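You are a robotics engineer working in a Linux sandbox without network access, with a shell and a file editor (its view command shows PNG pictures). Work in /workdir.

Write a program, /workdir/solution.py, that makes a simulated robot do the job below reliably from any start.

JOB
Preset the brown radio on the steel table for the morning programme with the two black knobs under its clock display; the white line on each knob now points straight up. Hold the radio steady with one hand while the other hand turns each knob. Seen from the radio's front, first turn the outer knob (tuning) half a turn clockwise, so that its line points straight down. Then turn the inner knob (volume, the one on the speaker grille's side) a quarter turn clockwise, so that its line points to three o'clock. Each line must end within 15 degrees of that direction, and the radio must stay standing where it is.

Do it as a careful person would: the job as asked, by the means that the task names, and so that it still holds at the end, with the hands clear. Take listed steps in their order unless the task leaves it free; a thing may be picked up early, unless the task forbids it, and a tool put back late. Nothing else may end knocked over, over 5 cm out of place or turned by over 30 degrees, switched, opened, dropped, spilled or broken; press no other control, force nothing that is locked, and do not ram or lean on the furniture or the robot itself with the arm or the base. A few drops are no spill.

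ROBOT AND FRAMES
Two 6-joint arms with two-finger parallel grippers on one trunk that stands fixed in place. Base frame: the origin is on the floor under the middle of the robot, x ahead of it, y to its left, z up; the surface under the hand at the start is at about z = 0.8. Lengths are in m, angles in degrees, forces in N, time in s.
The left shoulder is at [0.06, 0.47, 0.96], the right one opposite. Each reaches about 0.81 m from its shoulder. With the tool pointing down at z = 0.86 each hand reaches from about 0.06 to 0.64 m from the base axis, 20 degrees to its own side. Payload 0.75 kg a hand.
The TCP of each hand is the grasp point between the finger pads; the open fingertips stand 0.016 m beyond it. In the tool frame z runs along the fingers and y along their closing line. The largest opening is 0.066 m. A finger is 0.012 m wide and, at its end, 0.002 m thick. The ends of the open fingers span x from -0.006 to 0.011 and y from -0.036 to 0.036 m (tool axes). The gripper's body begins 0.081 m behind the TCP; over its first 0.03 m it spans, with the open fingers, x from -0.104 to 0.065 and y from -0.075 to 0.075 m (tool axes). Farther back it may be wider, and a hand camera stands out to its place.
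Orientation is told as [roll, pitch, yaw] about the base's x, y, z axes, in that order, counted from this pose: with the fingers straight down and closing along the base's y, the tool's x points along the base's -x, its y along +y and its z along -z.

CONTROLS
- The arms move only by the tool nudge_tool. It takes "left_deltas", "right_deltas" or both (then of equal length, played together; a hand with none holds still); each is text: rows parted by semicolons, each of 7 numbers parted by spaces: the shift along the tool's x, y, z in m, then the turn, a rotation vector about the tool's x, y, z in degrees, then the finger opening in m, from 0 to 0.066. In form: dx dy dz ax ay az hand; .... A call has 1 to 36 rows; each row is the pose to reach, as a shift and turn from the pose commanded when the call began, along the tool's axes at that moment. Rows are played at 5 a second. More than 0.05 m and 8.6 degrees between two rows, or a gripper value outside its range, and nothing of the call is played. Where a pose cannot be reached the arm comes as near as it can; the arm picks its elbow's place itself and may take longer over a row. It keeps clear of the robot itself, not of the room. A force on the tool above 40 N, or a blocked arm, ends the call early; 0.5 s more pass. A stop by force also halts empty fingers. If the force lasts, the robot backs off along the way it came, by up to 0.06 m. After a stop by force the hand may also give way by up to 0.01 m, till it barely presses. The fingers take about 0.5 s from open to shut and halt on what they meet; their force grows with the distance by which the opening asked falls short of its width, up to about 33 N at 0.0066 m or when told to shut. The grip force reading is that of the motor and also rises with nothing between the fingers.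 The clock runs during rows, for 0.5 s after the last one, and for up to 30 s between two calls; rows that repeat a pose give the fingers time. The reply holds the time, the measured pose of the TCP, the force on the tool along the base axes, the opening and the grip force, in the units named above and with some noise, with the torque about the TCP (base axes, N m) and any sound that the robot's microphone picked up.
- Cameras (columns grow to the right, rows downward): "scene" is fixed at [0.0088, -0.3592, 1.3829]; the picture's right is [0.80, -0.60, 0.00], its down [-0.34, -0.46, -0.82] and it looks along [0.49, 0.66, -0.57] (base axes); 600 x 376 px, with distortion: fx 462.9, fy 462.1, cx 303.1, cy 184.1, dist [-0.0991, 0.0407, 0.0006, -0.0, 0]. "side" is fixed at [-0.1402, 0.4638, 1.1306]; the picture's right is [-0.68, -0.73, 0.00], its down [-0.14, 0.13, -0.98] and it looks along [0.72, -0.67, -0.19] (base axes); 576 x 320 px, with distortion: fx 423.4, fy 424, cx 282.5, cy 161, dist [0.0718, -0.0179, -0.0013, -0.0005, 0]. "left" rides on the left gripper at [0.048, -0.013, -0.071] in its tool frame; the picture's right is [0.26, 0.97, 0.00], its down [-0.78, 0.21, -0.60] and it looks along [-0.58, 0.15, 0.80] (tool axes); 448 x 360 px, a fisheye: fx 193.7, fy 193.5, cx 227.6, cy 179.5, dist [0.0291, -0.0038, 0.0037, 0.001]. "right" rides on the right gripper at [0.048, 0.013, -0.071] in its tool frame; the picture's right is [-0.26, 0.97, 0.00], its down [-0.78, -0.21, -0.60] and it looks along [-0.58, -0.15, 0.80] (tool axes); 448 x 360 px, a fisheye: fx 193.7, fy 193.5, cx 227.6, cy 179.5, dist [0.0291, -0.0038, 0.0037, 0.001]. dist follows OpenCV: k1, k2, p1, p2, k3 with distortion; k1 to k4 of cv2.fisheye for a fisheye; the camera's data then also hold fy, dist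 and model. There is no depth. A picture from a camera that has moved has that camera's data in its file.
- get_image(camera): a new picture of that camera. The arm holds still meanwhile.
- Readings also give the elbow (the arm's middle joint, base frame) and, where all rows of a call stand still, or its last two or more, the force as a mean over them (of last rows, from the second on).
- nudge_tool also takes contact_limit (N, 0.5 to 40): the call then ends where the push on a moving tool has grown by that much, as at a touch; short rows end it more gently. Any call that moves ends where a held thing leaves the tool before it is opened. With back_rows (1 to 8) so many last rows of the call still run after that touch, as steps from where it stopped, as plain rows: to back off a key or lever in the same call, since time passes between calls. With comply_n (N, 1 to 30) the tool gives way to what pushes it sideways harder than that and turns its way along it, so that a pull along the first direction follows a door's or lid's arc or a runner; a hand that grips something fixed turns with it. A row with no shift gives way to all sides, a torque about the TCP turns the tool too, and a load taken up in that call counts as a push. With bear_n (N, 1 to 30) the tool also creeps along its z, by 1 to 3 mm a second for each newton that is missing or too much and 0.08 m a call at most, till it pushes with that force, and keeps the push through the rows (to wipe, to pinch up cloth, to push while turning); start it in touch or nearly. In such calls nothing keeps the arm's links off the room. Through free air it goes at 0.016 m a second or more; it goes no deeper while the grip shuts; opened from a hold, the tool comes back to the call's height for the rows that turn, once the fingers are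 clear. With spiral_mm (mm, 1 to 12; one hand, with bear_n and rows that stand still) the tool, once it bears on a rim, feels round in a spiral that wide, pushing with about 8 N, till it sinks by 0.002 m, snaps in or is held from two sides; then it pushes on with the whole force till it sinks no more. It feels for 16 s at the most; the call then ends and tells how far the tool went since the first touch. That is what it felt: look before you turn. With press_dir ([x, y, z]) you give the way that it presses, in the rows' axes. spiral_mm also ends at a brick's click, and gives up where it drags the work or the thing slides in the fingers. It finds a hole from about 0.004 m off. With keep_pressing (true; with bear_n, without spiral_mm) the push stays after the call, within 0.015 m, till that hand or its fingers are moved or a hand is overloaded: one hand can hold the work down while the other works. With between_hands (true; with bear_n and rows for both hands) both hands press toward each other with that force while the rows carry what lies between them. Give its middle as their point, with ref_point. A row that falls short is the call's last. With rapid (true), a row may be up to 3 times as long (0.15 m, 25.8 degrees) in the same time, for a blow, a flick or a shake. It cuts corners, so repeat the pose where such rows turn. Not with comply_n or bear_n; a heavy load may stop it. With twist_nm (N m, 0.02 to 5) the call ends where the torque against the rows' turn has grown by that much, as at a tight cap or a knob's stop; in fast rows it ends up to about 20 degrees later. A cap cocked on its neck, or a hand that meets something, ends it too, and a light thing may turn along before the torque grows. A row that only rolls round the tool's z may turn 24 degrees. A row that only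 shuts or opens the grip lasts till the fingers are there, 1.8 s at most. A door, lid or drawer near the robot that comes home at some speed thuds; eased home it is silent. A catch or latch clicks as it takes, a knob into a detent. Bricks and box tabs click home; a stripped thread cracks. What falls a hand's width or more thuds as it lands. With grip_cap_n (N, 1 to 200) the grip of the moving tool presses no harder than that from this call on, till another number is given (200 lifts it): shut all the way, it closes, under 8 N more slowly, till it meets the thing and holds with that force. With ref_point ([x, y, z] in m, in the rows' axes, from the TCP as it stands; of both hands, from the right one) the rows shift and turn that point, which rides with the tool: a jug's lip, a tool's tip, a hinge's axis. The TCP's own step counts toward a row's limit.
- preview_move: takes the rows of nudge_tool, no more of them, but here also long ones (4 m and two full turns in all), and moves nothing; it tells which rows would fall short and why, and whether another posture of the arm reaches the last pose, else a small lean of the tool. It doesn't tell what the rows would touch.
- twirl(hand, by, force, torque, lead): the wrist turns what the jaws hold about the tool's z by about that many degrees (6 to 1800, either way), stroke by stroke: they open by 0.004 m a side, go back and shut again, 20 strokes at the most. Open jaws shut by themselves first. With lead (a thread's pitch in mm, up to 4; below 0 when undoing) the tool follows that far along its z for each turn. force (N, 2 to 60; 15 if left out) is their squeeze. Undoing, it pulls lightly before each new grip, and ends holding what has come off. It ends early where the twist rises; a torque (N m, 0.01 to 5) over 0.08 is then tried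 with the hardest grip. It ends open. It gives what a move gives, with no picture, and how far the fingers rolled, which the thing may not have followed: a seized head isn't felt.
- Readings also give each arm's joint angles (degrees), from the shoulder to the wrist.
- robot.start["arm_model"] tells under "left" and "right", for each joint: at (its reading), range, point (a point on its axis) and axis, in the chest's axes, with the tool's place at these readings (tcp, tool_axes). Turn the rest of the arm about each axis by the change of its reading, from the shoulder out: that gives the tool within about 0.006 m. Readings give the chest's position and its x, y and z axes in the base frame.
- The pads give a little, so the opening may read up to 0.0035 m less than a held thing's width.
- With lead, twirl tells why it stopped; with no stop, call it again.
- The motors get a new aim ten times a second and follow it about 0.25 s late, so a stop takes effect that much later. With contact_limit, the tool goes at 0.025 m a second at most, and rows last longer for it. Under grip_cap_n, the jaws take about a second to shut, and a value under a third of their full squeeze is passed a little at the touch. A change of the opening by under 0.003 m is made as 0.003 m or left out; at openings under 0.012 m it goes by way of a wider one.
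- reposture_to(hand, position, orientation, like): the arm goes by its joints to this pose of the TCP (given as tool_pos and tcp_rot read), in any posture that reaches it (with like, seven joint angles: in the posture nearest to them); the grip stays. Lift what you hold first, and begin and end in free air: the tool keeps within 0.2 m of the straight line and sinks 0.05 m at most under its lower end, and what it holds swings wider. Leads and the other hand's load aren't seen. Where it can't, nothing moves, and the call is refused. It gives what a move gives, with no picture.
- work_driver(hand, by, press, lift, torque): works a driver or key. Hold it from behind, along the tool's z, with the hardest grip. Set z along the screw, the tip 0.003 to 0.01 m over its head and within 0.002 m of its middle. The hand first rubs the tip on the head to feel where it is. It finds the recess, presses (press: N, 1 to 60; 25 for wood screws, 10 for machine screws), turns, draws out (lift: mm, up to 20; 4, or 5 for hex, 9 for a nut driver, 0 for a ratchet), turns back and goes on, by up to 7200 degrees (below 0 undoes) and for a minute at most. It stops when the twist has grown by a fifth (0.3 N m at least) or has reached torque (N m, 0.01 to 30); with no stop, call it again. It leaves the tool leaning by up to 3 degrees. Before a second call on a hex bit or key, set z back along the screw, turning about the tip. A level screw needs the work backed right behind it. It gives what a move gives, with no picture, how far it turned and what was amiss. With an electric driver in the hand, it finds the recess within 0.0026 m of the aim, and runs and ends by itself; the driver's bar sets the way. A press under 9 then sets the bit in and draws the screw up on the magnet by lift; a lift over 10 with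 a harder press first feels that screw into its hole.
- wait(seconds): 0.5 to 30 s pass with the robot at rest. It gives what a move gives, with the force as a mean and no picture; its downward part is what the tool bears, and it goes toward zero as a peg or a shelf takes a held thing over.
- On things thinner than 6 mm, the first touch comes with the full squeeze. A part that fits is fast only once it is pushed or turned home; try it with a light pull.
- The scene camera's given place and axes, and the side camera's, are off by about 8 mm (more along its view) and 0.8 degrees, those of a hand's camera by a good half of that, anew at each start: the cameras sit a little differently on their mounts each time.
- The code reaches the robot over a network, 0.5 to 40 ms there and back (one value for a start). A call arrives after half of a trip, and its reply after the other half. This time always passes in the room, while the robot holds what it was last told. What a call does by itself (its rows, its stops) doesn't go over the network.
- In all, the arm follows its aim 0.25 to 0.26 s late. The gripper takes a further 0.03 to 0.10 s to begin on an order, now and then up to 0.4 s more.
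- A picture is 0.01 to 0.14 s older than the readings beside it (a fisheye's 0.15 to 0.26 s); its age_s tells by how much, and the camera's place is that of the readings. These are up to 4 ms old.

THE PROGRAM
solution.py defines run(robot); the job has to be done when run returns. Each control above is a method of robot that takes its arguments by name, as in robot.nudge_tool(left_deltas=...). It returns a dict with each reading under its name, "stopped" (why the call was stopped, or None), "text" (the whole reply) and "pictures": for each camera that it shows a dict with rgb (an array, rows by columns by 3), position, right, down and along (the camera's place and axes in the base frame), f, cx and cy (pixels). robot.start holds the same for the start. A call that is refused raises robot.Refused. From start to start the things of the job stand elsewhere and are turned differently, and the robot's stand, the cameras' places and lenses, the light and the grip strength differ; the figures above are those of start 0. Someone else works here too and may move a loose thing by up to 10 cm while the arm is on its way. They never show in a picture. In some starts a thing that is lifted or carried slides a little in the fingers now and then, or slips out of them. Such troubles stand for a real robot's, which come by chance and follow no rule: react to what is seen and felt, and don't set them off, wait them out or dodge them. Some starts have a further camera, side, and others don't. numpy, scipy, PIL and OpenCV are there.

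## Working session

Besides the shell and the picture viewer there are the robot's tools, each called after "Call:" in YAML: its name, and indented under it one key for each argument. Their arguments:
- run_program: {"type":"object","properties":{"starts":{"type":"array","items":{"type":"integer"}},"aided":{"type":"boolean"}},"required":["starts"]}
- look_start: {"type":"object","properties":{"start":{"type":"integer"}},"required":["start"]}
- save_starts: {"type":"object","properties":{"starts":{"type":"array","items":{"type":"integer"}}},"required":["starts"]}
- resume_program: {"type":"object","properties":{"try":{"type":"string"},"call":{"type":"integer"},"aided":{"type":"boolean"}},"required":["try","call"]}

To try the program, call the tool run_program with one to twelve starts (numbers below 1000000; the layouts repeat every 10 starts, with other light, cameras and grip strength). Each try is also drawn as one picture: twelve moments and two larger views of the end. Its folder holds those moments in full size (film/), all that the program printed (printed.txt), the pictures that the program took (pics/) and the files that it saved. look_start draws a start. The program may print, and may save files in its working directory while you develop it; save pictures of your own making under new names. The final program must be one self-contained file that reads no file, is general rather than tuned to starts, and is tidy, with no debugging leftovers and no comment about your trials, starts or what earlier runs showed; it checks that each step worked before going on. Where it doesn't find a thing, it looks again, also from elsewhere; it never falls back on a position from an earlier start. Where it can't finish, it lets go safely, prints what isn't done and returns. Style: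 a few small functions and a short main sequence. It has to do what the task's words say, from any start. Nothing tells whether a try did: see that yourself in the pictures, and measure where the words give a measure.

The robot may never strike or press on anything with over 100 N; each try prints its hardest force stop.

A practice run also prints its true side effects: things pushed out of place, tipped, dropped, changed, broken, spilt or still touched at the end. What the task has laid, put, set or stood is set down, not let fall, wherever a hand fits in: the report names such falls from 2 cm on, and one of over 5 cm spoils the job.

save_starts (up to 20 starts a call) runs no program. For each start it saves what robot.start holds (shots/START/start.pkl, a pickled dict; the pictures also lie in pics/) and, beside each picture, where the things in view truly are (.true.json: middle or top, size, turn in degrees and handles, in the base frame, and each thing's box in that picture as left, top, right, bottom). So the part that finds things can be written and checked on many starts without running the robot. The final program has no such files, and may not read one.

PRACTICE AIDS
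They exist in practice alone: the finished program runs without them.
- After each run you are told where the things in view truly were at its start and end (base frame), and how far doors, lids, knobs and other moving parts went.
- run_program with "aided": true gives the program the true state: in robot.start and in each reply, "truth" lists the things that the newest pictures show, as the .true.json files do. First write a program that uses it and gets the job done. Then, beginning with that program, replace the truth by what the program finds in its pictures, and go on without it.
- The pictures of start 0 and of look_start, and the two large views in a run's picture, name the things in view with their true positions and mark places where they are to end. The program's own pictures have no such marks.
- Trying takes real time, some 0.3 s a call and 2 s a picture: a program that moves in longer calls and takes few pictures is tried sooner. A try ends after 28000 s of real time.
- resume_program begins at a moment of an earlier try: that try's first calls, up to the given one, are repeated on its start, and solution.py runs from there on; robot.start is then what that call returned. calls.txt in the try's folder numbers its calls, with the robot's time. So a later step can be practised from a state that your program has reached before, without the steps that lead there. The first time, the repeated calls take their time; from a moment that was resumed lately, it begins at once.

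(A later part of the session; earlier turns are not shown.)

View /workdir/v/a.png

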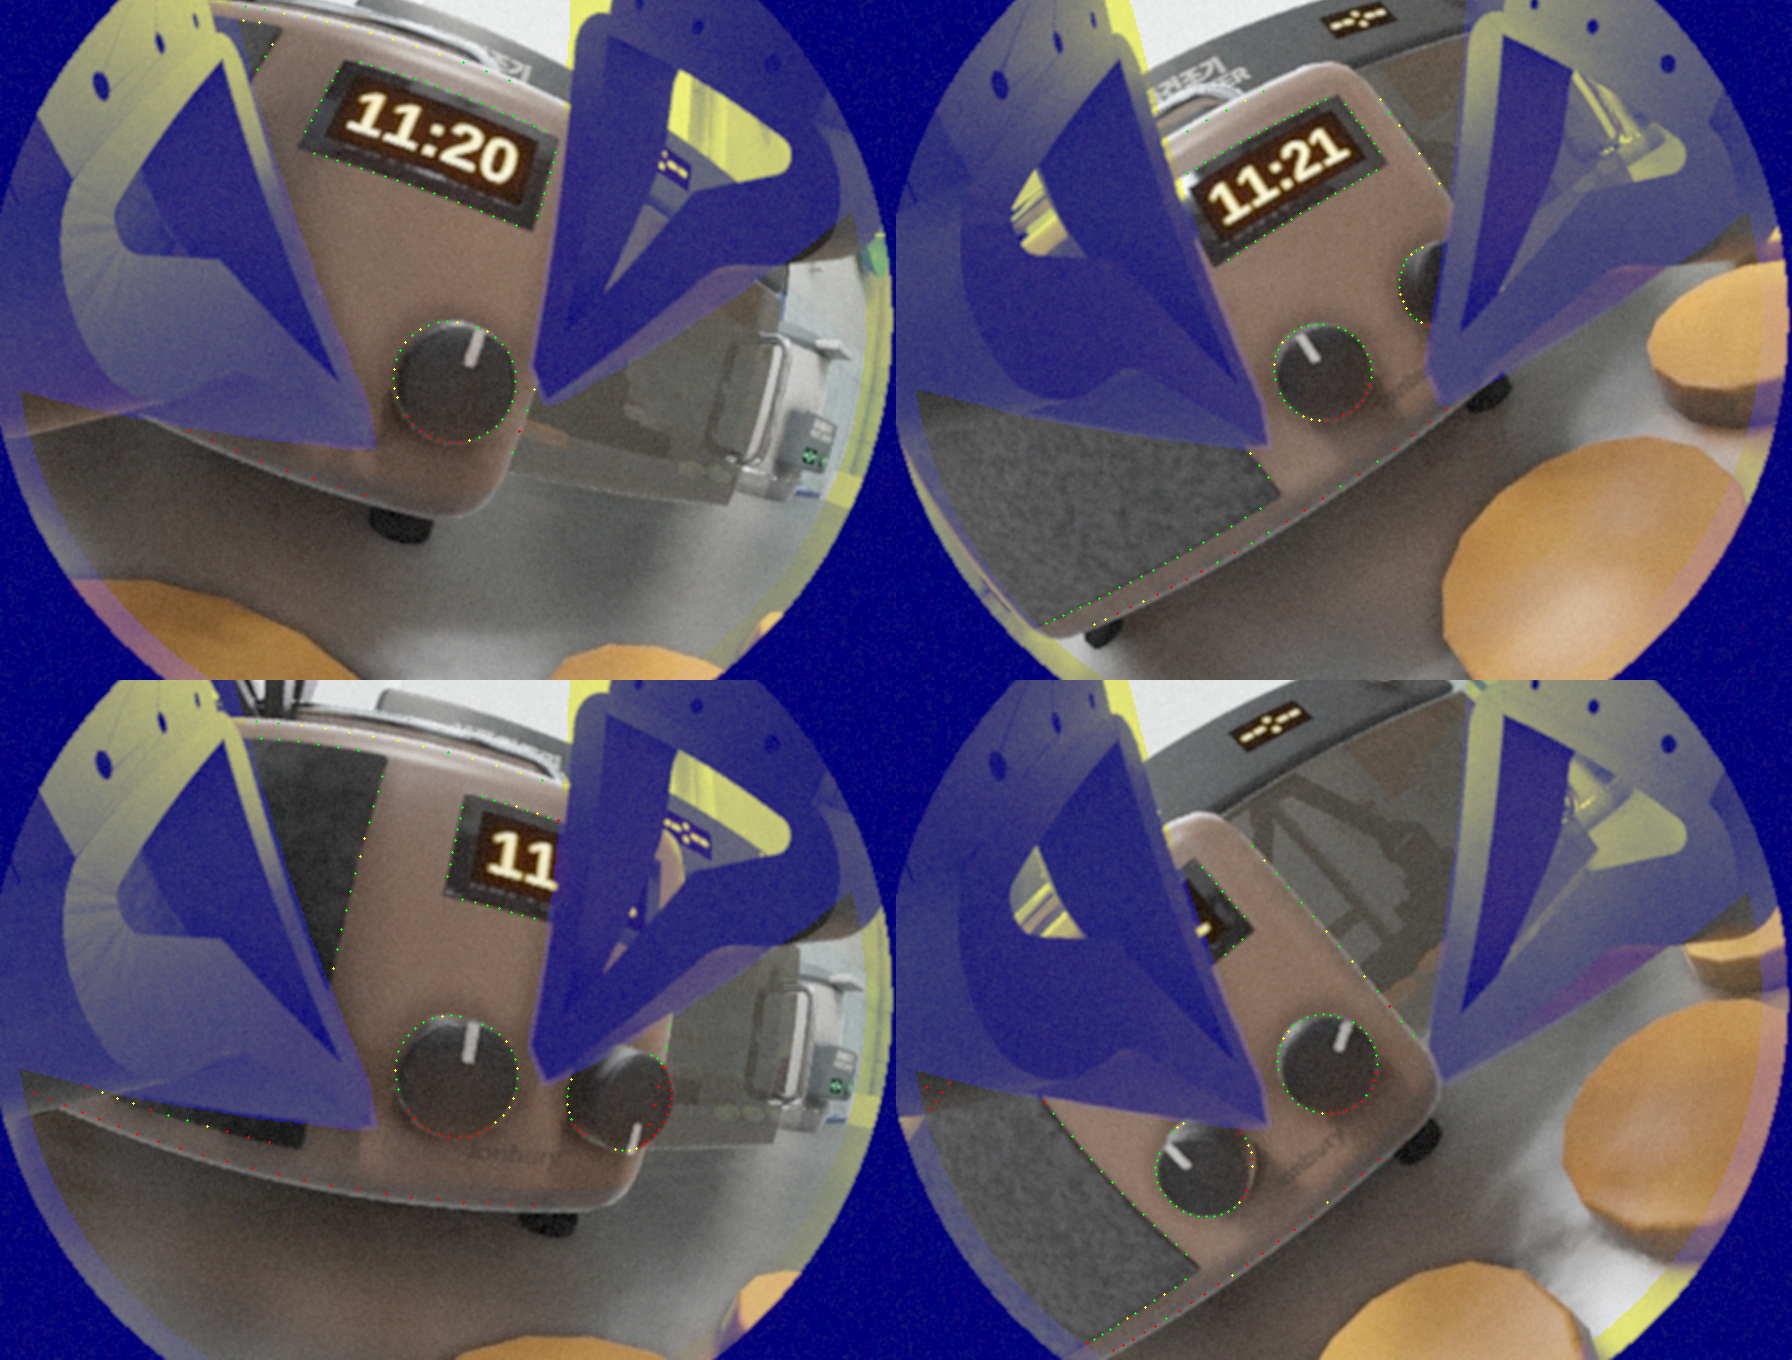

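```bash
cd /workdir && cat core.py && cat dev/wrap.py && cat dev/rep.py
```

```text
"""Presets the radio: the left hand holds its handle while the right hand turns the knobs.

Poses are 4 x 4 matrices. The radio's frame has its origin on the table under the radio's middle,
x from its front to its back, y toward the grille's end and z up. The readings of an arm are off
by more than a knob's size, so each arm keeps its own pose of the radio, seen by its own camera.
"""
import itertools

import cv2
import numpy as np
from numpy.linalg import inv, norm
from scipy.ndimage import map_coordinates
from scipy.optimize import least_squares
from scipy.spatial.transform import Rotation

X, Y, Z = np.eye(3)
TABLE = 0.8

# The radio's shape, in its own frame.
TUNING = np.array([-0.0587, -0.0988, 0.056])    # middles of the knobs' faces
VOLUME = np.array([-0.0587, -0.052, 0.056])
KNOB_RADIUS, KNOB_FOOT_RADIUS, KNOB_LENGTH, KNOB_CAP = 0.013, 0.0135, 0.0124, 0.003
PANEL_X = -0.044
DISPLAY = (-0.1088, -0.0423, 0.099, 0.1305)     # y from, y to, z from, z to
GRILLE = (-0.0191, 0.112, 0.028, 0.1367)
BODY_MIDDLE, BODY_HALF, BODY_ROUNDING = 0.082 * Z, np.array([0.0414, 0.1278, 0.0682]), 0.0106
HANDLE, HANDLE_RADIUS = 0.184 * Z, 0.007

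# A finger's outline as its hand's camera sees it: tool frame, y counted outward from the pad.
FINGER = np.array([[-0.0224, 0.0056, -0.04], [-0.0017, 0, 0.016], [0.0084, 0, 0.0164], [0.0138, 0.0158, -0.015]])
WIDE, AJAR = 0.066, 0.042                       # finger openings
CLEAR = 0.022                                   # drawn back so far, the fingertips pass a knob's face
JOINT_MARGIN = np.array([6, 6, -1, 20, 6, 6, 7])
STICTION = np.array([0.13, 1.1, 0, 0.45, 0.17, 0.2, 0.25])  # degrees by which each joint trails its aim


class Unfinished(Exception):
    """A step did not work."""


# ---------------------------------------------------------------- geometry

def pose(position=(0, 0, 0), axes=np.eye(3)):
    matrix = np.eye(4)
    matrix[:3, :3], matrix[:3, 3] = axes, position
    return matrix


def from_vector(v):
    """The pose for a shift and a rotation vector in degrees."""
    return pose(v[:3], Rotation.from_rotvec(v[3:], degrees=True).as_matrix())


def to_vector(matrix):
    return np.r_[matrix[:3, 3], Rotation.from_matrix(matrix[:3, :3]).as_rotvec(degrees=True)]


def turn(axis, degrees, through=np.zeros(3)):
    return pose(through) @ from_vector(np.r_[0, 0, 0, axis * degrees]) @ pose(-through)


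def apply(matrix, points):
    return points @ matrix[:3, :3].T + matrix[:3, 3]


def unit(v):
    return v / (norm(v, axis=-1, keepdims=True) + 1e-12)


def dot(a, b):
    return np.sum(a * b, axis=-1)


def spread(a, b, count):
    """Points at even steps between a and b."""
    return np.linspace(a, b, 2 * count + 1)[1::2]


def between(a, b):
    """The poses of a straight move from a to b, in short steps."""
    move = to_vector(inv(a) @ b)
    count = int(max(norm(move[:3]) / 0.018, norm(move[3:]) / 5)) + 1
    return [a @ from_vector(move * (i + 1) / count) for i in range(count)]


DOWN = turn(Y, 180)


# ---------------------------------------------------------------- edge models
# A model is a function of the eye's place. It gives a row for each edge point in sight:
# its place, the edge's direction, the way to the lighter or browner side, and a weight.

def edge(points, along, toward, weight):
    return np.column_stack(np.broadcast_arrays(*points.T, *along.T, *toward.T, weight))


def finger_corners(gap, side):
    return (FINGER + Y * gap / 2) * [1, side, 1]


def finger_edges(gap):
    rows = []
    for side in (1, -1):
        corners = finger_corners(gap, side)
        for a, b, count in zip(corners, corners[1:], (16, 7, 14)):
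            rows.append(edge(spread(a, b, count)[1:-1], b - a, (a + b) / 2 - corners.mean(0), 1))
    return np.vstack(rows)


def flank(axis_points, along, radius, side, eye):
    """The normals of a cylinder where the eye's rays graze it on the given side."""
    sight = eye - axis_points
    sight -= np.outer(sight @ along, along)
    sine = np.minimum(radius / norm(sight, axis=1, keepdims=True), 1)
    across = np.cross(along, unit(sight))
    return unit(sight) * sine + across * np.sign(across @ side)[:, None] * np.sqrt(1 - sine ** 2)


def front_edges(eye):
    """The rims of the display, the grille and the knobs."""
    facing = lambda points: unit(points - eye)[:, 0]
    for y0, y1, z0, z1 in (DISPLAY, GRILLE):
        corners = np.array([[PANEL_X, y, z] for y, z in ((y0, z0), (y1, z0), (y1, z1), (y0, z1))])
        for a, b in zip(corners, np.roll(corners, -1, 0)):
            points = spread(a, b, int(min(norm(b - a) / 0.0033, 22)))[1:-1]
            yield edge(points, b - a, np.cross(b - a, X), facing(points) > (0.03 if a[2] == b[2] == GRILLE[3] else 0.25))
    spokes = np.array([turn(X, angle)[:3, 2] for angle in range(0, 360, 10)])
    for knob in (TUNING, VOLUME):
        face, foot = knob + KNOB_RADIUS * spokes, knob + KNOB_LENGTH * X + KNOB_FOOT_RADIUS * spokes
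        wall_in_sight = dot(spokes - 0.04 * X, eye - face) > 0
        rim = np.where(wall_in_sight[:, None], foot, face)
        yield edge(rim, np.cross(X, spokes), spokes, 0.6 * (facing(face) > 0.6))


def body_edges(eye):
    """The outline of the rounded case."""
    half = BODY_HALF - BODY_ROUNDING
    for along, u, v, count in ((X, Y, Z, 8), (Y, Z, X, 24), (Z, X, Y, 14)):
        for a, b in itertools.product((u, -u), (v, -v)):
            middle, reach = BODY_MIDDLE + half * (a + b), 0.8 * half * along
            axis = spread(middle - reach, middle + reach, count)
            normals = flank(axis, along, BODY_ROUNDING, a + b, eye)
            seen = (normals @ a > 0) & (normals @ b > 0) & ((axis[:, 2] > 0.13) | (unit(axis - eye)[:, 0] > 0.25))
            under_aerial = a[2] > 0 and b[0] > 0
            yield edge(axis + BODY_ROUNDING * normals, along, -normals, 0.4 * seen * (not under_aerial))


def handle_edges(eye):
    """The handle's front flank, where the case's top lies behind it."""
    axis = spread(HANDLE - 0.065 * Y, HANDLE + 0.065 * Y, 24)
    normals = flank(axis, Y, HANDLE_RADIUS, -X, eye)
    points = axis + HANDLE_RADIUS * normals
    drop = points[:, 2:] - BODY_MIDDLE[2] - BODY_HALF[2]
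    behind = points + (points - eye) * drop / np.maximum(eye[2] - points[:, 2:], 1e-6)
    yield edge(points, Y, normals, 0.6 * ((abs(behind[:, 0]) < 0.025) & (abs(behind[:, 1]) < 0.12)))


def radio_edges(eye):
    rows = np.vstack([*front_edges(eye), *body_edges(eye), *handle_edges(eye)])
    return rows[rows[:, 9] > 0]


# ---------------------------------------------------------------- pictures

def camera_pose(pic):
    axes = Rotation.from_matrix(np.column_stack([pic["right"], pic["down"], pic["along"]]))
    return pose(pic["position"], axes.as_matrix())


def to_pixels(pic, points):
    """Projects points of the camera's frame through its fisheye lens."""
    off_axis = np.hypot(points[..., 0], points[..., 1]) + 1e-12
    angle = np.arctan2(off_axis, points[..., 2])
    scale = angle * np.polyval([*pic["dist"][::-1], 1], angle ** 2) / off_axis
    return points[..., :2] * scale[..., None] * [pic["f"], pic["fy"]] + [pic["cx"], pic["cy"]]


def sample(image, pixels):
    return map_coordinates(image, [pixels[..., 1], pixels[..., 0]], order=1, cval=np.nan)


def lens_mask(pic):
    """1 in the usable part of the picture, NaN elsewhere."""
    rows, columns = np.indices(pic["rgb"].shape[:2])
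    return np.where(np.hypot(columns - pic["cx"], rows - pic["cy"]) < 1.1 * pic["f"], 1, np.nan).astype(np.float32)


def room_mask(pic, mount, gap):
    """As lens_mask, but without the hand's own fingers."""
    mask = np.zeros(pic["rgb"].shape[:2], np.uint8)
    for side in (1, -1):
        a, b, c, d = finger_corners(gap, side)
        corners = [2 * a - b, b, c, 4 * d - 3 * c, [0, 0.2 * side, -0.1]]
        rim = np.vstack([spread(p, q, 30) for p, q in zip(corners, corners[1:] + corners[:1])])
        cv2.fillPoly(mask, [np.round(to_pixels(pic, apply(inv(mount), rim))).astype(np.int32)], 1)
    return np.where(cv2.dilate(mask, np.ones((5, 5))), np.nan, lens_mask(pic))


def outline(pic, model, place):
    """The model's points at this place in the camera's frame, with their pixels, normals and weights."""
    rows = model(inv(place)[:3, 3])
    points = rows[:, :3]
    pixels = to_pixels(pic, apply(place, points))
    along, toward = (to_pixels(pic, apply(place, points + 1e-4 * unit(rows[:, i:i + 3]))) - pixels for i in (3, 6))
    return points, pixels, unit(toward - unit(along) * dot(toward, unit(along))[:, None]), rows[:, 9]


def search(pic, image, model, place, reach, step):
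    """Shifts the model over a grid to where its edges meet the most contrast; gives that and the place."""
    points, _, normals, _ = outline(pic, model, place)
    shifts = np.array(list(itertools.product(*(np.arange(-(r // s), r // s + 1) * s for r, s in zip(reach, step)))))
    pixels = to_pixels(pic, apply(place, points + shifts[:, None]))
    contrast = np.nansum(sample(image, pixels + 3 * normals) - sample(image, pixels - 3 * normals), axis=1)
    return contrast.max(), place @ pose(shifts[contrast.argmax()])


def find_steps(image, pixels, normals, window):
    """The steepest rise of the image near each pixel along its normal: its place and its height."""
    offsets = np.arange(-window - 1, window + 1.1, 0.5)
    line = pixels[:, None] + offsets[:, None] * normals[:, None]
    profile = np.mean([sample(image, line + k * normals[:, None, ::-1] * [1, -1]) for k in (-1, 0, 1)], axis=0)
    rise, offsets = np.nan_to_num(profile[:, 4:] - profile[:, :-4]), offsets[2:-2]
    best = np.argmax((rise * np.exp(-0.5 * (offsets / window) ** 2))[:, 1:-1], axis=1) + 1
    before, peak, after = (rise[np.arange(len(best)), best + k] for k in (-1, 0, 1))
    fraction = np.clip(0.5 * (before - after) / np.minimum(before - 2 * peak + after, -1e-6), -1, 1)
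    return pixels + (offsets[best] + 0.5 * fraction)[:, None] * normals, peak


def fit(pic, image, model, place, expected, pivot, doubt, windows):
    """Fits the model to the image's edges, kept near the expected place within doubt (about the pivot).

    Gives the place, the number of edge points that match and their share of those in sight.
    """
    for window in windows:
        points, pixels, normals, weights = outline(pic, model, place)
        found, height = find_steps(image, pixels, normals, window)
        weights = weights * np.clip(height / 12, 0, 1) * (height > 4)
        moved = lambda v: expected @ pivot @ from_vector(v * doubt) @ inv(pivot)
        misses = lambda v: dot(to_pixels(pic, apply(moved(v), points)) - found, normals)

        def residuals(v):
            miss = misses(v) * weights / window
            return np.r_[miss / 0.3 / (1 + (miss / 0.4) ** 2) ** 0.35, v]

        best = least_squares(residuals, to_vector(inv(expected @ pivot) @ place @ pivot) / doubt, method="lm").x
        place = moved(best)
    matches = np.sum(np.exp(-(misses(best) / 0.6) ** 2) * (weights > 0))
    return place, matches, matches / max(np.isfinite(sample(image, pixels)).sum(), 1)


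def find_mount(pic, nominal, gap):
    """The camera's true place on the hand, from the fingers' outline on a lighter ground."""
    gray = cv2.GaussianBlur(pic["rgb"].mean(axis=2, dtype=np.float32), (0, 0), 0.6) * lens_mask(pic)
    model, fits = (lambda eye: finger_edges(gap)), []
    for levels in ([0.3, 0.6], [0.6, 1.0], [0.8, 1.1]):
        ground = np.clip(gray, *np.multiply(levels, np.nanpercentile(gray, 90)))
        _, place = search(pic, ground, model, inv(nominal), [0.015] * 3, [0.002] * 3)
        for image, windows in ((ground, (5, 3)), (gray, (2, 2))):
            place, _, share = fit(pic, image, model, place, inv(nominal), nominal, np.repeat([0.004, 0.4], 3), windows)
        fits.append((share, inv(place)))
    return max(fits, key=lambda found: found[0])[1]


def find_radio(pic, mount, gap, guesses, reach, doubt):
    """The radio's place in the camera's frame, within reach of one of the guesses; None if it isn't there."""
    red, green, blue = cv2.split(cv2.GaussianBlur(pic["rgb"].astype(np.float32), (0, 0), 0.7))
    redness = (red - (green + blue) / 2) * room_mask(pic, mount, gap)
    brown = np.clip(4 * redness / (red + 14), 0, 1) * (green < 1.6 * blue + 2) * np.clip((red - 31) / 20, 0, 1)
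    tries = [(*search(pic, brown, radio_edges, guess, [reach] * 3, [reach / 5.5] * 3), guess) for guess in guesses]
    tries.sort(key=lambda found: -found[0])
    pivot, doubts = pose([-0.03, -0.04, 0.11]), np.repeat([reach / 3, doubt], 3)
    fits = [fit(pic, redness, radio_edges, place, guess, pivot, doubts, (8, 5, 3, 2, 2)) for _, place, guess in tries[:4]]
    place, matches, share = max(fits, key=lambda found: found[1])
    note('fit', place, matches, share)
    return place if matches > 25 and share > 0.35 else None


def line_angle(pic, place, knob):
    """Where a knob's white line points, in degrees clockwise from straight up; None if it isn't seen."""
    angles = np.arange(-45, 315)
    spokes = np.column_stack([0 * angles, -np.sin(np.radians(angles)), np.cos(np.radians(angles))])
    points = knob - KNOB_CAP * X + KNOB_RADIUS * np.linspace(0.4, 0.8, 9)[:, None, None] * spokes
    light = sample(pic["rgb"].min(axis=2).astype(np.float32), to_pixels(pic, apply(place, points))).mean(axis=0)
    ridge = np.nan_to_num(light - np.maximum(np.roll(light, 25), np.roll(light, -25)))
    crest = np.maximum(ridge - ridge.max() / 2, 0)
    return np.average(angles, weights=crest) if ridge.max() > 20 and np.ptp(angles[crest > 0]) < 45 else None


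# ---------------------------------------------------------------- arms

class Arm:
    """One arm: its readings, its moves and what its camera has seen of the radio."""

    def __init__(self, robot, name):
        self.robot, self.name = robot, name
        self.model = robot.start["arm_model"][name]
        self.chest = pose(robot.start["chest position"], np.transpose(robot.start["chest axes"]))
        self.joints = self.reading(robot.start, "joint angles")
        self.read(robot.start)
        self.opening, self.slack = WIDE, np.zeros(7)
        self.pic = robot.start["pictures"][name]
        self.mount = self.nominal_mount = inv(self.tool) @ camera_pose(self.pic)
        self.radio = self.radio_in_view = None

    def reading(self, reply, key):
        return np.array(reply[f"{self.name}_{key}"])

    def read(self, reply):
        axes = Rotation.from_euler("xyz", self.reading(reply, "tcp_rot"), degrees=True).as_matrix()
        self.tool = pose(self.reading(reply, "tool_pos"), axes) @ DOWN
        self.joints = self.solve(self.tool, self.reading(reply, "joint angles"))
        self.gap = float(self.reading(reply, "finger_gap"))

    def forward(self, joints):
        """The tool's pose at these joint angles, and how it moves for a degree of each joint."""
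        link, axes, points = self.chest, [], []
        for angle, at, axis, point in zip(joints, *(np.array(self.model[key]) for key in ("at", "axis", "point"))):
            axes.append(link[:3, :3] @ axis)
            points.append(apply(link, point))
            link = link @ turn(unit(axis), angle - at, point)
        tool = link @ pose(self.model["tcp"], Rotation.from_matrix(np.transpose(self.model["tool_axes"])).as_matrix())
        return tool, np.vstack([np.radians(np.cross(axes, tool[:3, 3] - points).T), np.transpose(axes)])

    def solve(self, goal, joints):
        """The joint angles, near those given, that put the tool at the goal; NaN if there are none."""
        for _ in range(30):
            tool, jacobian = self.forward(joints)
            miss = np.r_[goal[:3, 3] - tool[:3, 3], to_vector(goal @ inv(tool))[3:]]
            if norm(miss[:3]) < 1e-5 and norm(miss[3:]) < 1e-3:
                return joints
            step = np.linalg.pinv(jacobian) @ miss
            joints = joints + step / max(1, abs(step).max() / 15)
        return np.full(7, np.nan)

    def reaches(self, goal):
        """Whether the goal can be reached in the present posture, with room to spare in every joint."""
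        joints = self.solve(goal, self.joints)
        low, high = np.transpose(self.model["range"])
        return bool(np.all((joints >= low + JOINT_MARGIN) & (joints <= high - JOINT_MARGIN)))

    def follow(self, path, **options):
        """Moves the tool through the poses, aiming each joint ahead by as much as its friction holds it back."""
        origin, postures, slack, rows = self.forward(self.joints + self.slack)[0], [self.joints], self.slack, []
        for goal in path:
            postures.append(self.solve(goal, postures[-1]))
            if np.isnan(postures[-1]).any():
                raise Unfinished(f"the {self.name} arm cannot reach far enough")
            slack = np.clip(slack + 12 * (postures[-1] - postures[-2]), -STICTION, STICTION)
            aim = postures[-1] + slack
            row = to_vector(inv(origin) @ self.forward(aim)[0])
            rows.append(" ".join(f"{value:.5f}" for value in (*row, self.opening)))
        reply = self.robot.nudge_tool(**{f"{self.name}_deltas": ";".join(rows + rows[-1:])}, **options)
        self.read(reply)
        note('move', self.name, path[-1], self.tool, postures[-1], slack, self.joints)
        last_motion = self.joints - postures[-3:][0]
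        self.slack = np.clip(aim - self.joints + 0.6 * last_motion, -STICTION, STICTION)
        if reply["stopped"]:
            self.slack = np.zeros(7)
            raise Unfinished(f"the {self.name} arm was stopped: {reply['stopped']}")

    def move(self, *goals):
        """Moves in straight lines through the goals."""
        path = [step for a, b in zip((self.tool, *goals), goals) for step in between(a, b)]
        for first in range(0, len(path), 35):
            self.follow(path[first:first + 35])

    def set_fingers(self, opening, **options):
        self.opening = opening
        self.follow([self.tool] * 3, **options)

    def take_picture(self):
        self.pic = self.robot.get_image(camera=self.name)["pictures"][self.name]

    def look(self, guesses, reach, doubt):
        """Looks for the radio near the guesses and notes its pose; tells whether it was found."""
        self.take_picture()
        camera = camera_pose(self.pic) @ inv(self.nominal_mount) @ self.mount
        self.radio_in_view = find_radio(self.pic, self.mount, self.gap, [inv(camera) @ g for g in guesses], reach, doubt)
        note('look', self.name, self.pic, self.mount, self.gap, camera, guesses[0], reach, doubt, self.radio_in_view, self.tool)
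        if self.radio_in_view is not None:
            self.radio = camera @ self.radio_in_view
        return self.radio_in_view is not None

    def track(self):
        """Renews the radio's pose from close by."""
        if not (self.look([self.radio], 0.008, 0.7) or self.look([self.radio], 0.025, 2)):
            raise Unfinished(f"the {self.name} camera lost the radio")

    def home_in(self, spot, tolerance):
        """Brings the tool to a pose in the radio's frame, looking and correcting till it is there."""
        for _ in range(6):
            self.move(self.radio @ spot)
            self.track()
            if norm((self.radio @ spot - self.tool)[:3, 3]) < tolerance:
                return
        raise Unfinished(f"the {self.name} hand did not get to its place")


# ---------------------------------------------------------------- the job

FACING = turn(Y, -53) @ DOWN    # fingers slanting down and forward, the camera looking level
HANDLE_GRIP = pose(HANDLE + 0.04 * Y) @ turn(Y, -25) @ turn(X, -25) @ turn(Z, -90) @ DOWN @ pose(-0.004 * Z)


def knob_grip(knob, roll, back=0.0):
    """The tool's pose with the fingertips on a knob's flanks, rolled about its axis and drawn back along it."""
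    return pose(knob + (0.0042 - back) * X) @ turn(X, roll) @ FACING @ pose([-0.0015, 0, -0.0115])


def calibrate(arm, side):
    """Finds the camera's place on the hand from views on different grounds, till two of them agree."""
    mounts = [find_mount(arm.pic, arm.nominal_mount, arm.gap)]
    for pitch in (-85, -20, -65, 0):
        arm.move(pose([0.30, 0.19 * side, 1.12]) @ turn(Z, -20 * side) @ turn(Y, pitch) @ DOWN)
        arm.take_picture()
        arm.mount = find_mount(arm.pic, arm.nominal_mount, arm.gap)
        note('mount', arm.name, arm.pic, arm.mount, mounts[0])
        if any(norm((arm.mount - other)[:3, 3]) < 0.0015 for other in mounts):
            return
        mounts.append(arm.mount)
    raise Unfinished(f"the {arm.name} camera does not see its fingers clearly")


def survey(arm):
    """Finds the radio anywhere on the table, from one viewpoint after another."""
    guesses = [pose([x, y, TABLE]) @ turn(Z, yaw)
               for x in np.arange(0.41, 0.7, 0.09) for y in np.arange(-0.15, 0.3, 0.09) for yaw in (-14, 0, 14)]
    for place in ([0.26, -0.03, 1.0], [0.24, 0.05, 1.04], [0.24, -0.12, 1.04]):
        arm.move(pose(place) @ FACING)
        if arm.look(guesses, 0.05, 6):
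            return
    raise Unfinished("the radio was not found")


def hold_radio(arm, guess):
    """Takes hold of the radio's handle."""
    arm.move(guess @ pose([-0.14, 0.05, 0.05]) @ HANDLE_GRIP)
    if not arm.look([guess], 0.05, 4):
        raise Unfinished("the left camera does not see the radio")
    arm.home_in(pose([-0.13, 0.04, 0.02]) @ HANDLE_GRIP, 0.01)
    arm.home_in(pose([-0.08, 0.03, 0.035]) @ HANDLE_GRIP, 0.01)
    arm.opening = AJAR
    arm.home_in(pose([-0.05, 0.02, 0.04]) @ HANDLE_GRIP, 0.005)
    arm.home_in(pose([-0.03, 0.015, 0.035]) @ HANDLE_GRIP, 0.005)
    radio = arm.radio
    arm.move(radio @ HANDLE_GRIP @ pose(-0.03 * Z))
    arm.look([radio], 0.008, 0.7)
    for _ in range(3):
        arm.move(radio @ HANDLE_GRIP)
        if norm((radio @ HANDLE_GRIP - arm.tool)[:3, 3]) < 0.001:
            break
    arm.look([radio], 0.008, 0.7)
    arm.set_fingers(0)
    arm.look([radio], 0.008, 0.7)
    if not 0.006 < arm.gap < 0.016:
        raise Unfinished("the handle is not between the fingers")


def roll_range(arm, knob):
    """The least and the greatest roll about a knob's axis that the arm can take."""
    rolls = [roll for roll in range(-35, 36, 5) if arm.reaches(arm.radio @ knob_grip(knob, roll))]
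    if len(rolls) < 3:
        raise Unfinished("a knob is out of reach")
    return rolls[0], rolls[-1]


def stroke(arm, knob, first, last):
    """Grips a knob at the first roll, turns it to the last one, lets go and draws back."""
    arm.home_in(knob_grip(knob, last, CLEAR), 0.005)
    knob_at_last = apply(arm.radio, knob)
    arm.home_in(knob_grip(knob, first, CLEAR), 0.003)
    drift = knob_at_last - apply(arm.radio, knob)
    arm.home_in(knob_grip(knob, first), 0.0015)
    arm.set_fingers(0, grip_cap_n=20)
    note('closed', arm.gap, drift)
    if not 0.02 < arm.gap < 0.03:
        raise Unfinished("the knob is not between the fingers")
    shares = np.linspace(0, 1, int(abs(last - first) / 3.5) + 2)[1:]
    axis, middle = arm.radio[:3, 0], apply(arm.radio, knob)
    arm.follow([pose(drift * share) @ turn(axis, (last - first) * share, middle) @ arm.tool for share in shares])
    arm.set_fingers(AJAR)
    arm.home_in(knob_grip(knob, last, CLEAR), 0.005)


def read_knob(arm, knob):
    for _ in range(3):
        angle = line_angle(arm.pic, arm.radio_in_view, knob)
        note('angle', angle)
        if angle is not None:
            return angle
        arm.track()
    raise Unfinished("a knob's line cannot be seen")


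def turn_knob(arm, knob, target):
    """Turns a knob, stroke by stroke, till its line is seen to point the right way."""
    low, high = roll_range(arm, knob)
    note('range', low, high)
    arm.home_in(knob_grip(knob, np.clip(0, low, high), 0.04), 0.006)
    for _ in range(16):
        rest = target - read_knob(arm, knob)
        if abs(rest) < 4:
            return
        step = rest / np.ceil(abs(rest) / (high - low))
        middle = np.clip(0, low + abs(step) / 2, high - abs(step) / 2)
        stroke(arm, knob, middle - step / 2, middle + step / 2)
    raise Unfinished("a knob does not follow the fingers")


def run(robot):
    left, right = Arm(robot, "left"), Arm(robot, "right")
    calibrate(left, 1)
    calibrate(right, -1)
    survey(right)
    right.move(pose([0.25, -0.10, 0.98]) @ FACING)
    right.look([right.radio], 0.025, 2)
    hold_radio(left, right.radio)
    right.track()
    right.home_in(pose(0.04 * Z) @ knob_grip(TUNING, 0, 0.09), 0.02)
    right.opening = AJAR
    turn_knob(right, TUNING, 180)
    turn_knob(right, VOLUME, 90)
    right.home_in(pose(0.02 * Z) @ knob_grip((TUNING + VOLUME) / 2, 0, 0.07), 0.02)
    print(read_knob(right, TUNING), read_knob(right, VOLUME))
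    left.set_fingers(AJAR)
    left.move(left.tool @ pose(-0.1 * Z))


# ---- development wrapper
import pickle, traceback
NOTES = []
def note(*a):
    NOTES.append(a)
class Spy:
    def __init__(s, robot): s.robot, s.start, s.Refused = robot, robot.start, robot.Refused
    def __getattr__(s, name):
        def call(**kw):
            r = getattr(s.robot, name)(**kw)
            NOTES.append(('call', name, kw, {k: v for k, v in r.items() if k != 'pictures'}))
            return r
        return call
_run = run
def run(robot):
    try: _run(Spy(robot))
    except Exception: print(traceback.format_exc()[-700:])
    pickle.dump((robot.start, NOTES), open('log.pkl', 'wb'))
"report of a dev run: python3 dev/rep.py runs/X [-v] [-p first last cols scale]"
import sys,glob; sys.path.insert(0,'dev'); sys.path.insert(0,'.')
import vis,pickle,numpy as np,cv2
from core import *
np.set_printoptions(precision=1,suppress=True,linewidth=200,floatmode='fixed')
def tr(r,name):
    return next((t for t in r.get('truth',[]) if t['name']==name),None)
def rt(r):
    t=tr(r,'kitchen radio'); return t and pose(t['centre'][:2]+[.8])@turn(Z,t['yaw']+90)
def ov(pic,M,mount,gap,k=2,box=(0,20,448,360)):
    _,uv,n,w=outline(pic,radio_edges,M); ok=np.isfinite(sample(room_mask(pic,mount,gap),uv))
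    return vis.draw(pic,uv[ok],k,box)
def looks(run):
    st,N=pickle.load(open(run+'/log.pkl','rb')); out=[]; T0=None
    for n in N:
        if n[0]=='call':
            r=n[3]; t=rt(r); T0=T0 if t is None else t
        if n[0]=='fit': f=n
        if n[0]=='look': out.append(dict(zip('name pic mount gap camera guess reach doubt M tool'.split(),n[1:]),fit=f[1:],true=T0,run=run))
    return out
if __name__=='__main__':
  run=sys.argv[1]; st,N=pickle.load(open(run+'/log.pkl','rb')); i=0; T0=None; ims=[]
  for n in N:
    if n[0]=='call':
        r=n[3]; t=rt(r); T0=T0 if t is None else t
        if n[1]=='nudge_tool': last=r
    if n[0]=='move' and '-v' in sys.argv:
        h=n[1]; print('   move',h[0],'t=%.0f'%last['time'],(n[3]-n[2])[:3,3]*1e3,'dq',np.delete(n[6]-n[4],2),'F',np.array(last[h+'_contact_force']),'gap',last[h+'_finger_gap'],last[h+'_grip_force'],last['stopped'] or '',last.get('sound',''))
    if n[0]=='mount': print('mount',n[1],to_vector(inv(n[3])@n[4])[:3]*1e3)
    if n[0]=='fit': f=n
    if n[0]=='look':
        _,h,pic,mount,gap,cam,guess,reach,doubt,M,tool=n; E=cam@f[1]; P=pose(TUNING if h=='right' else .184*Z+.04*Y)
        v=to_vector(inv(T0@P)@E@P) if T0 is not None else np.zeros(6); k=[tr(r,'kitchen radio %s knob'%s) for s in('tuning','volume')]
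        print('%2d'%i,h[0],'%3d %.2f'%f[2:],'ok' if M is not None else 'NO','est-true',v[:3]*1e3,v[3:],'tcp',(inv(E)@tool)[:3,3]*1e3,'| true',*( [] if T0 is None else [T0[:2,3]*1e3,round(to_vector(T0)[5])]),*[x and x['now'] for x in k]); 
        if '-p' in sys.argv:
            a,b,cols,sc=map(float,sys.argv[sys.argv.index('-p')+1:][:4])
            if a<=i<=b: im=ov(pic,f[1],mount,gap); cv2.putText(im,str(i),(5,30),0,1,(0,255,255),2); ims.append(im)
        i+=1
    if n[0] in('angle','range','closed'): print('  ',*[np.round(x,4) if isinstance(x,float) else x*1e3 if isinstance(x,np.ndarray) else x for x in n])
  if ims: vis.sheet(ims,int(cols),'v/a.png',sc)
```

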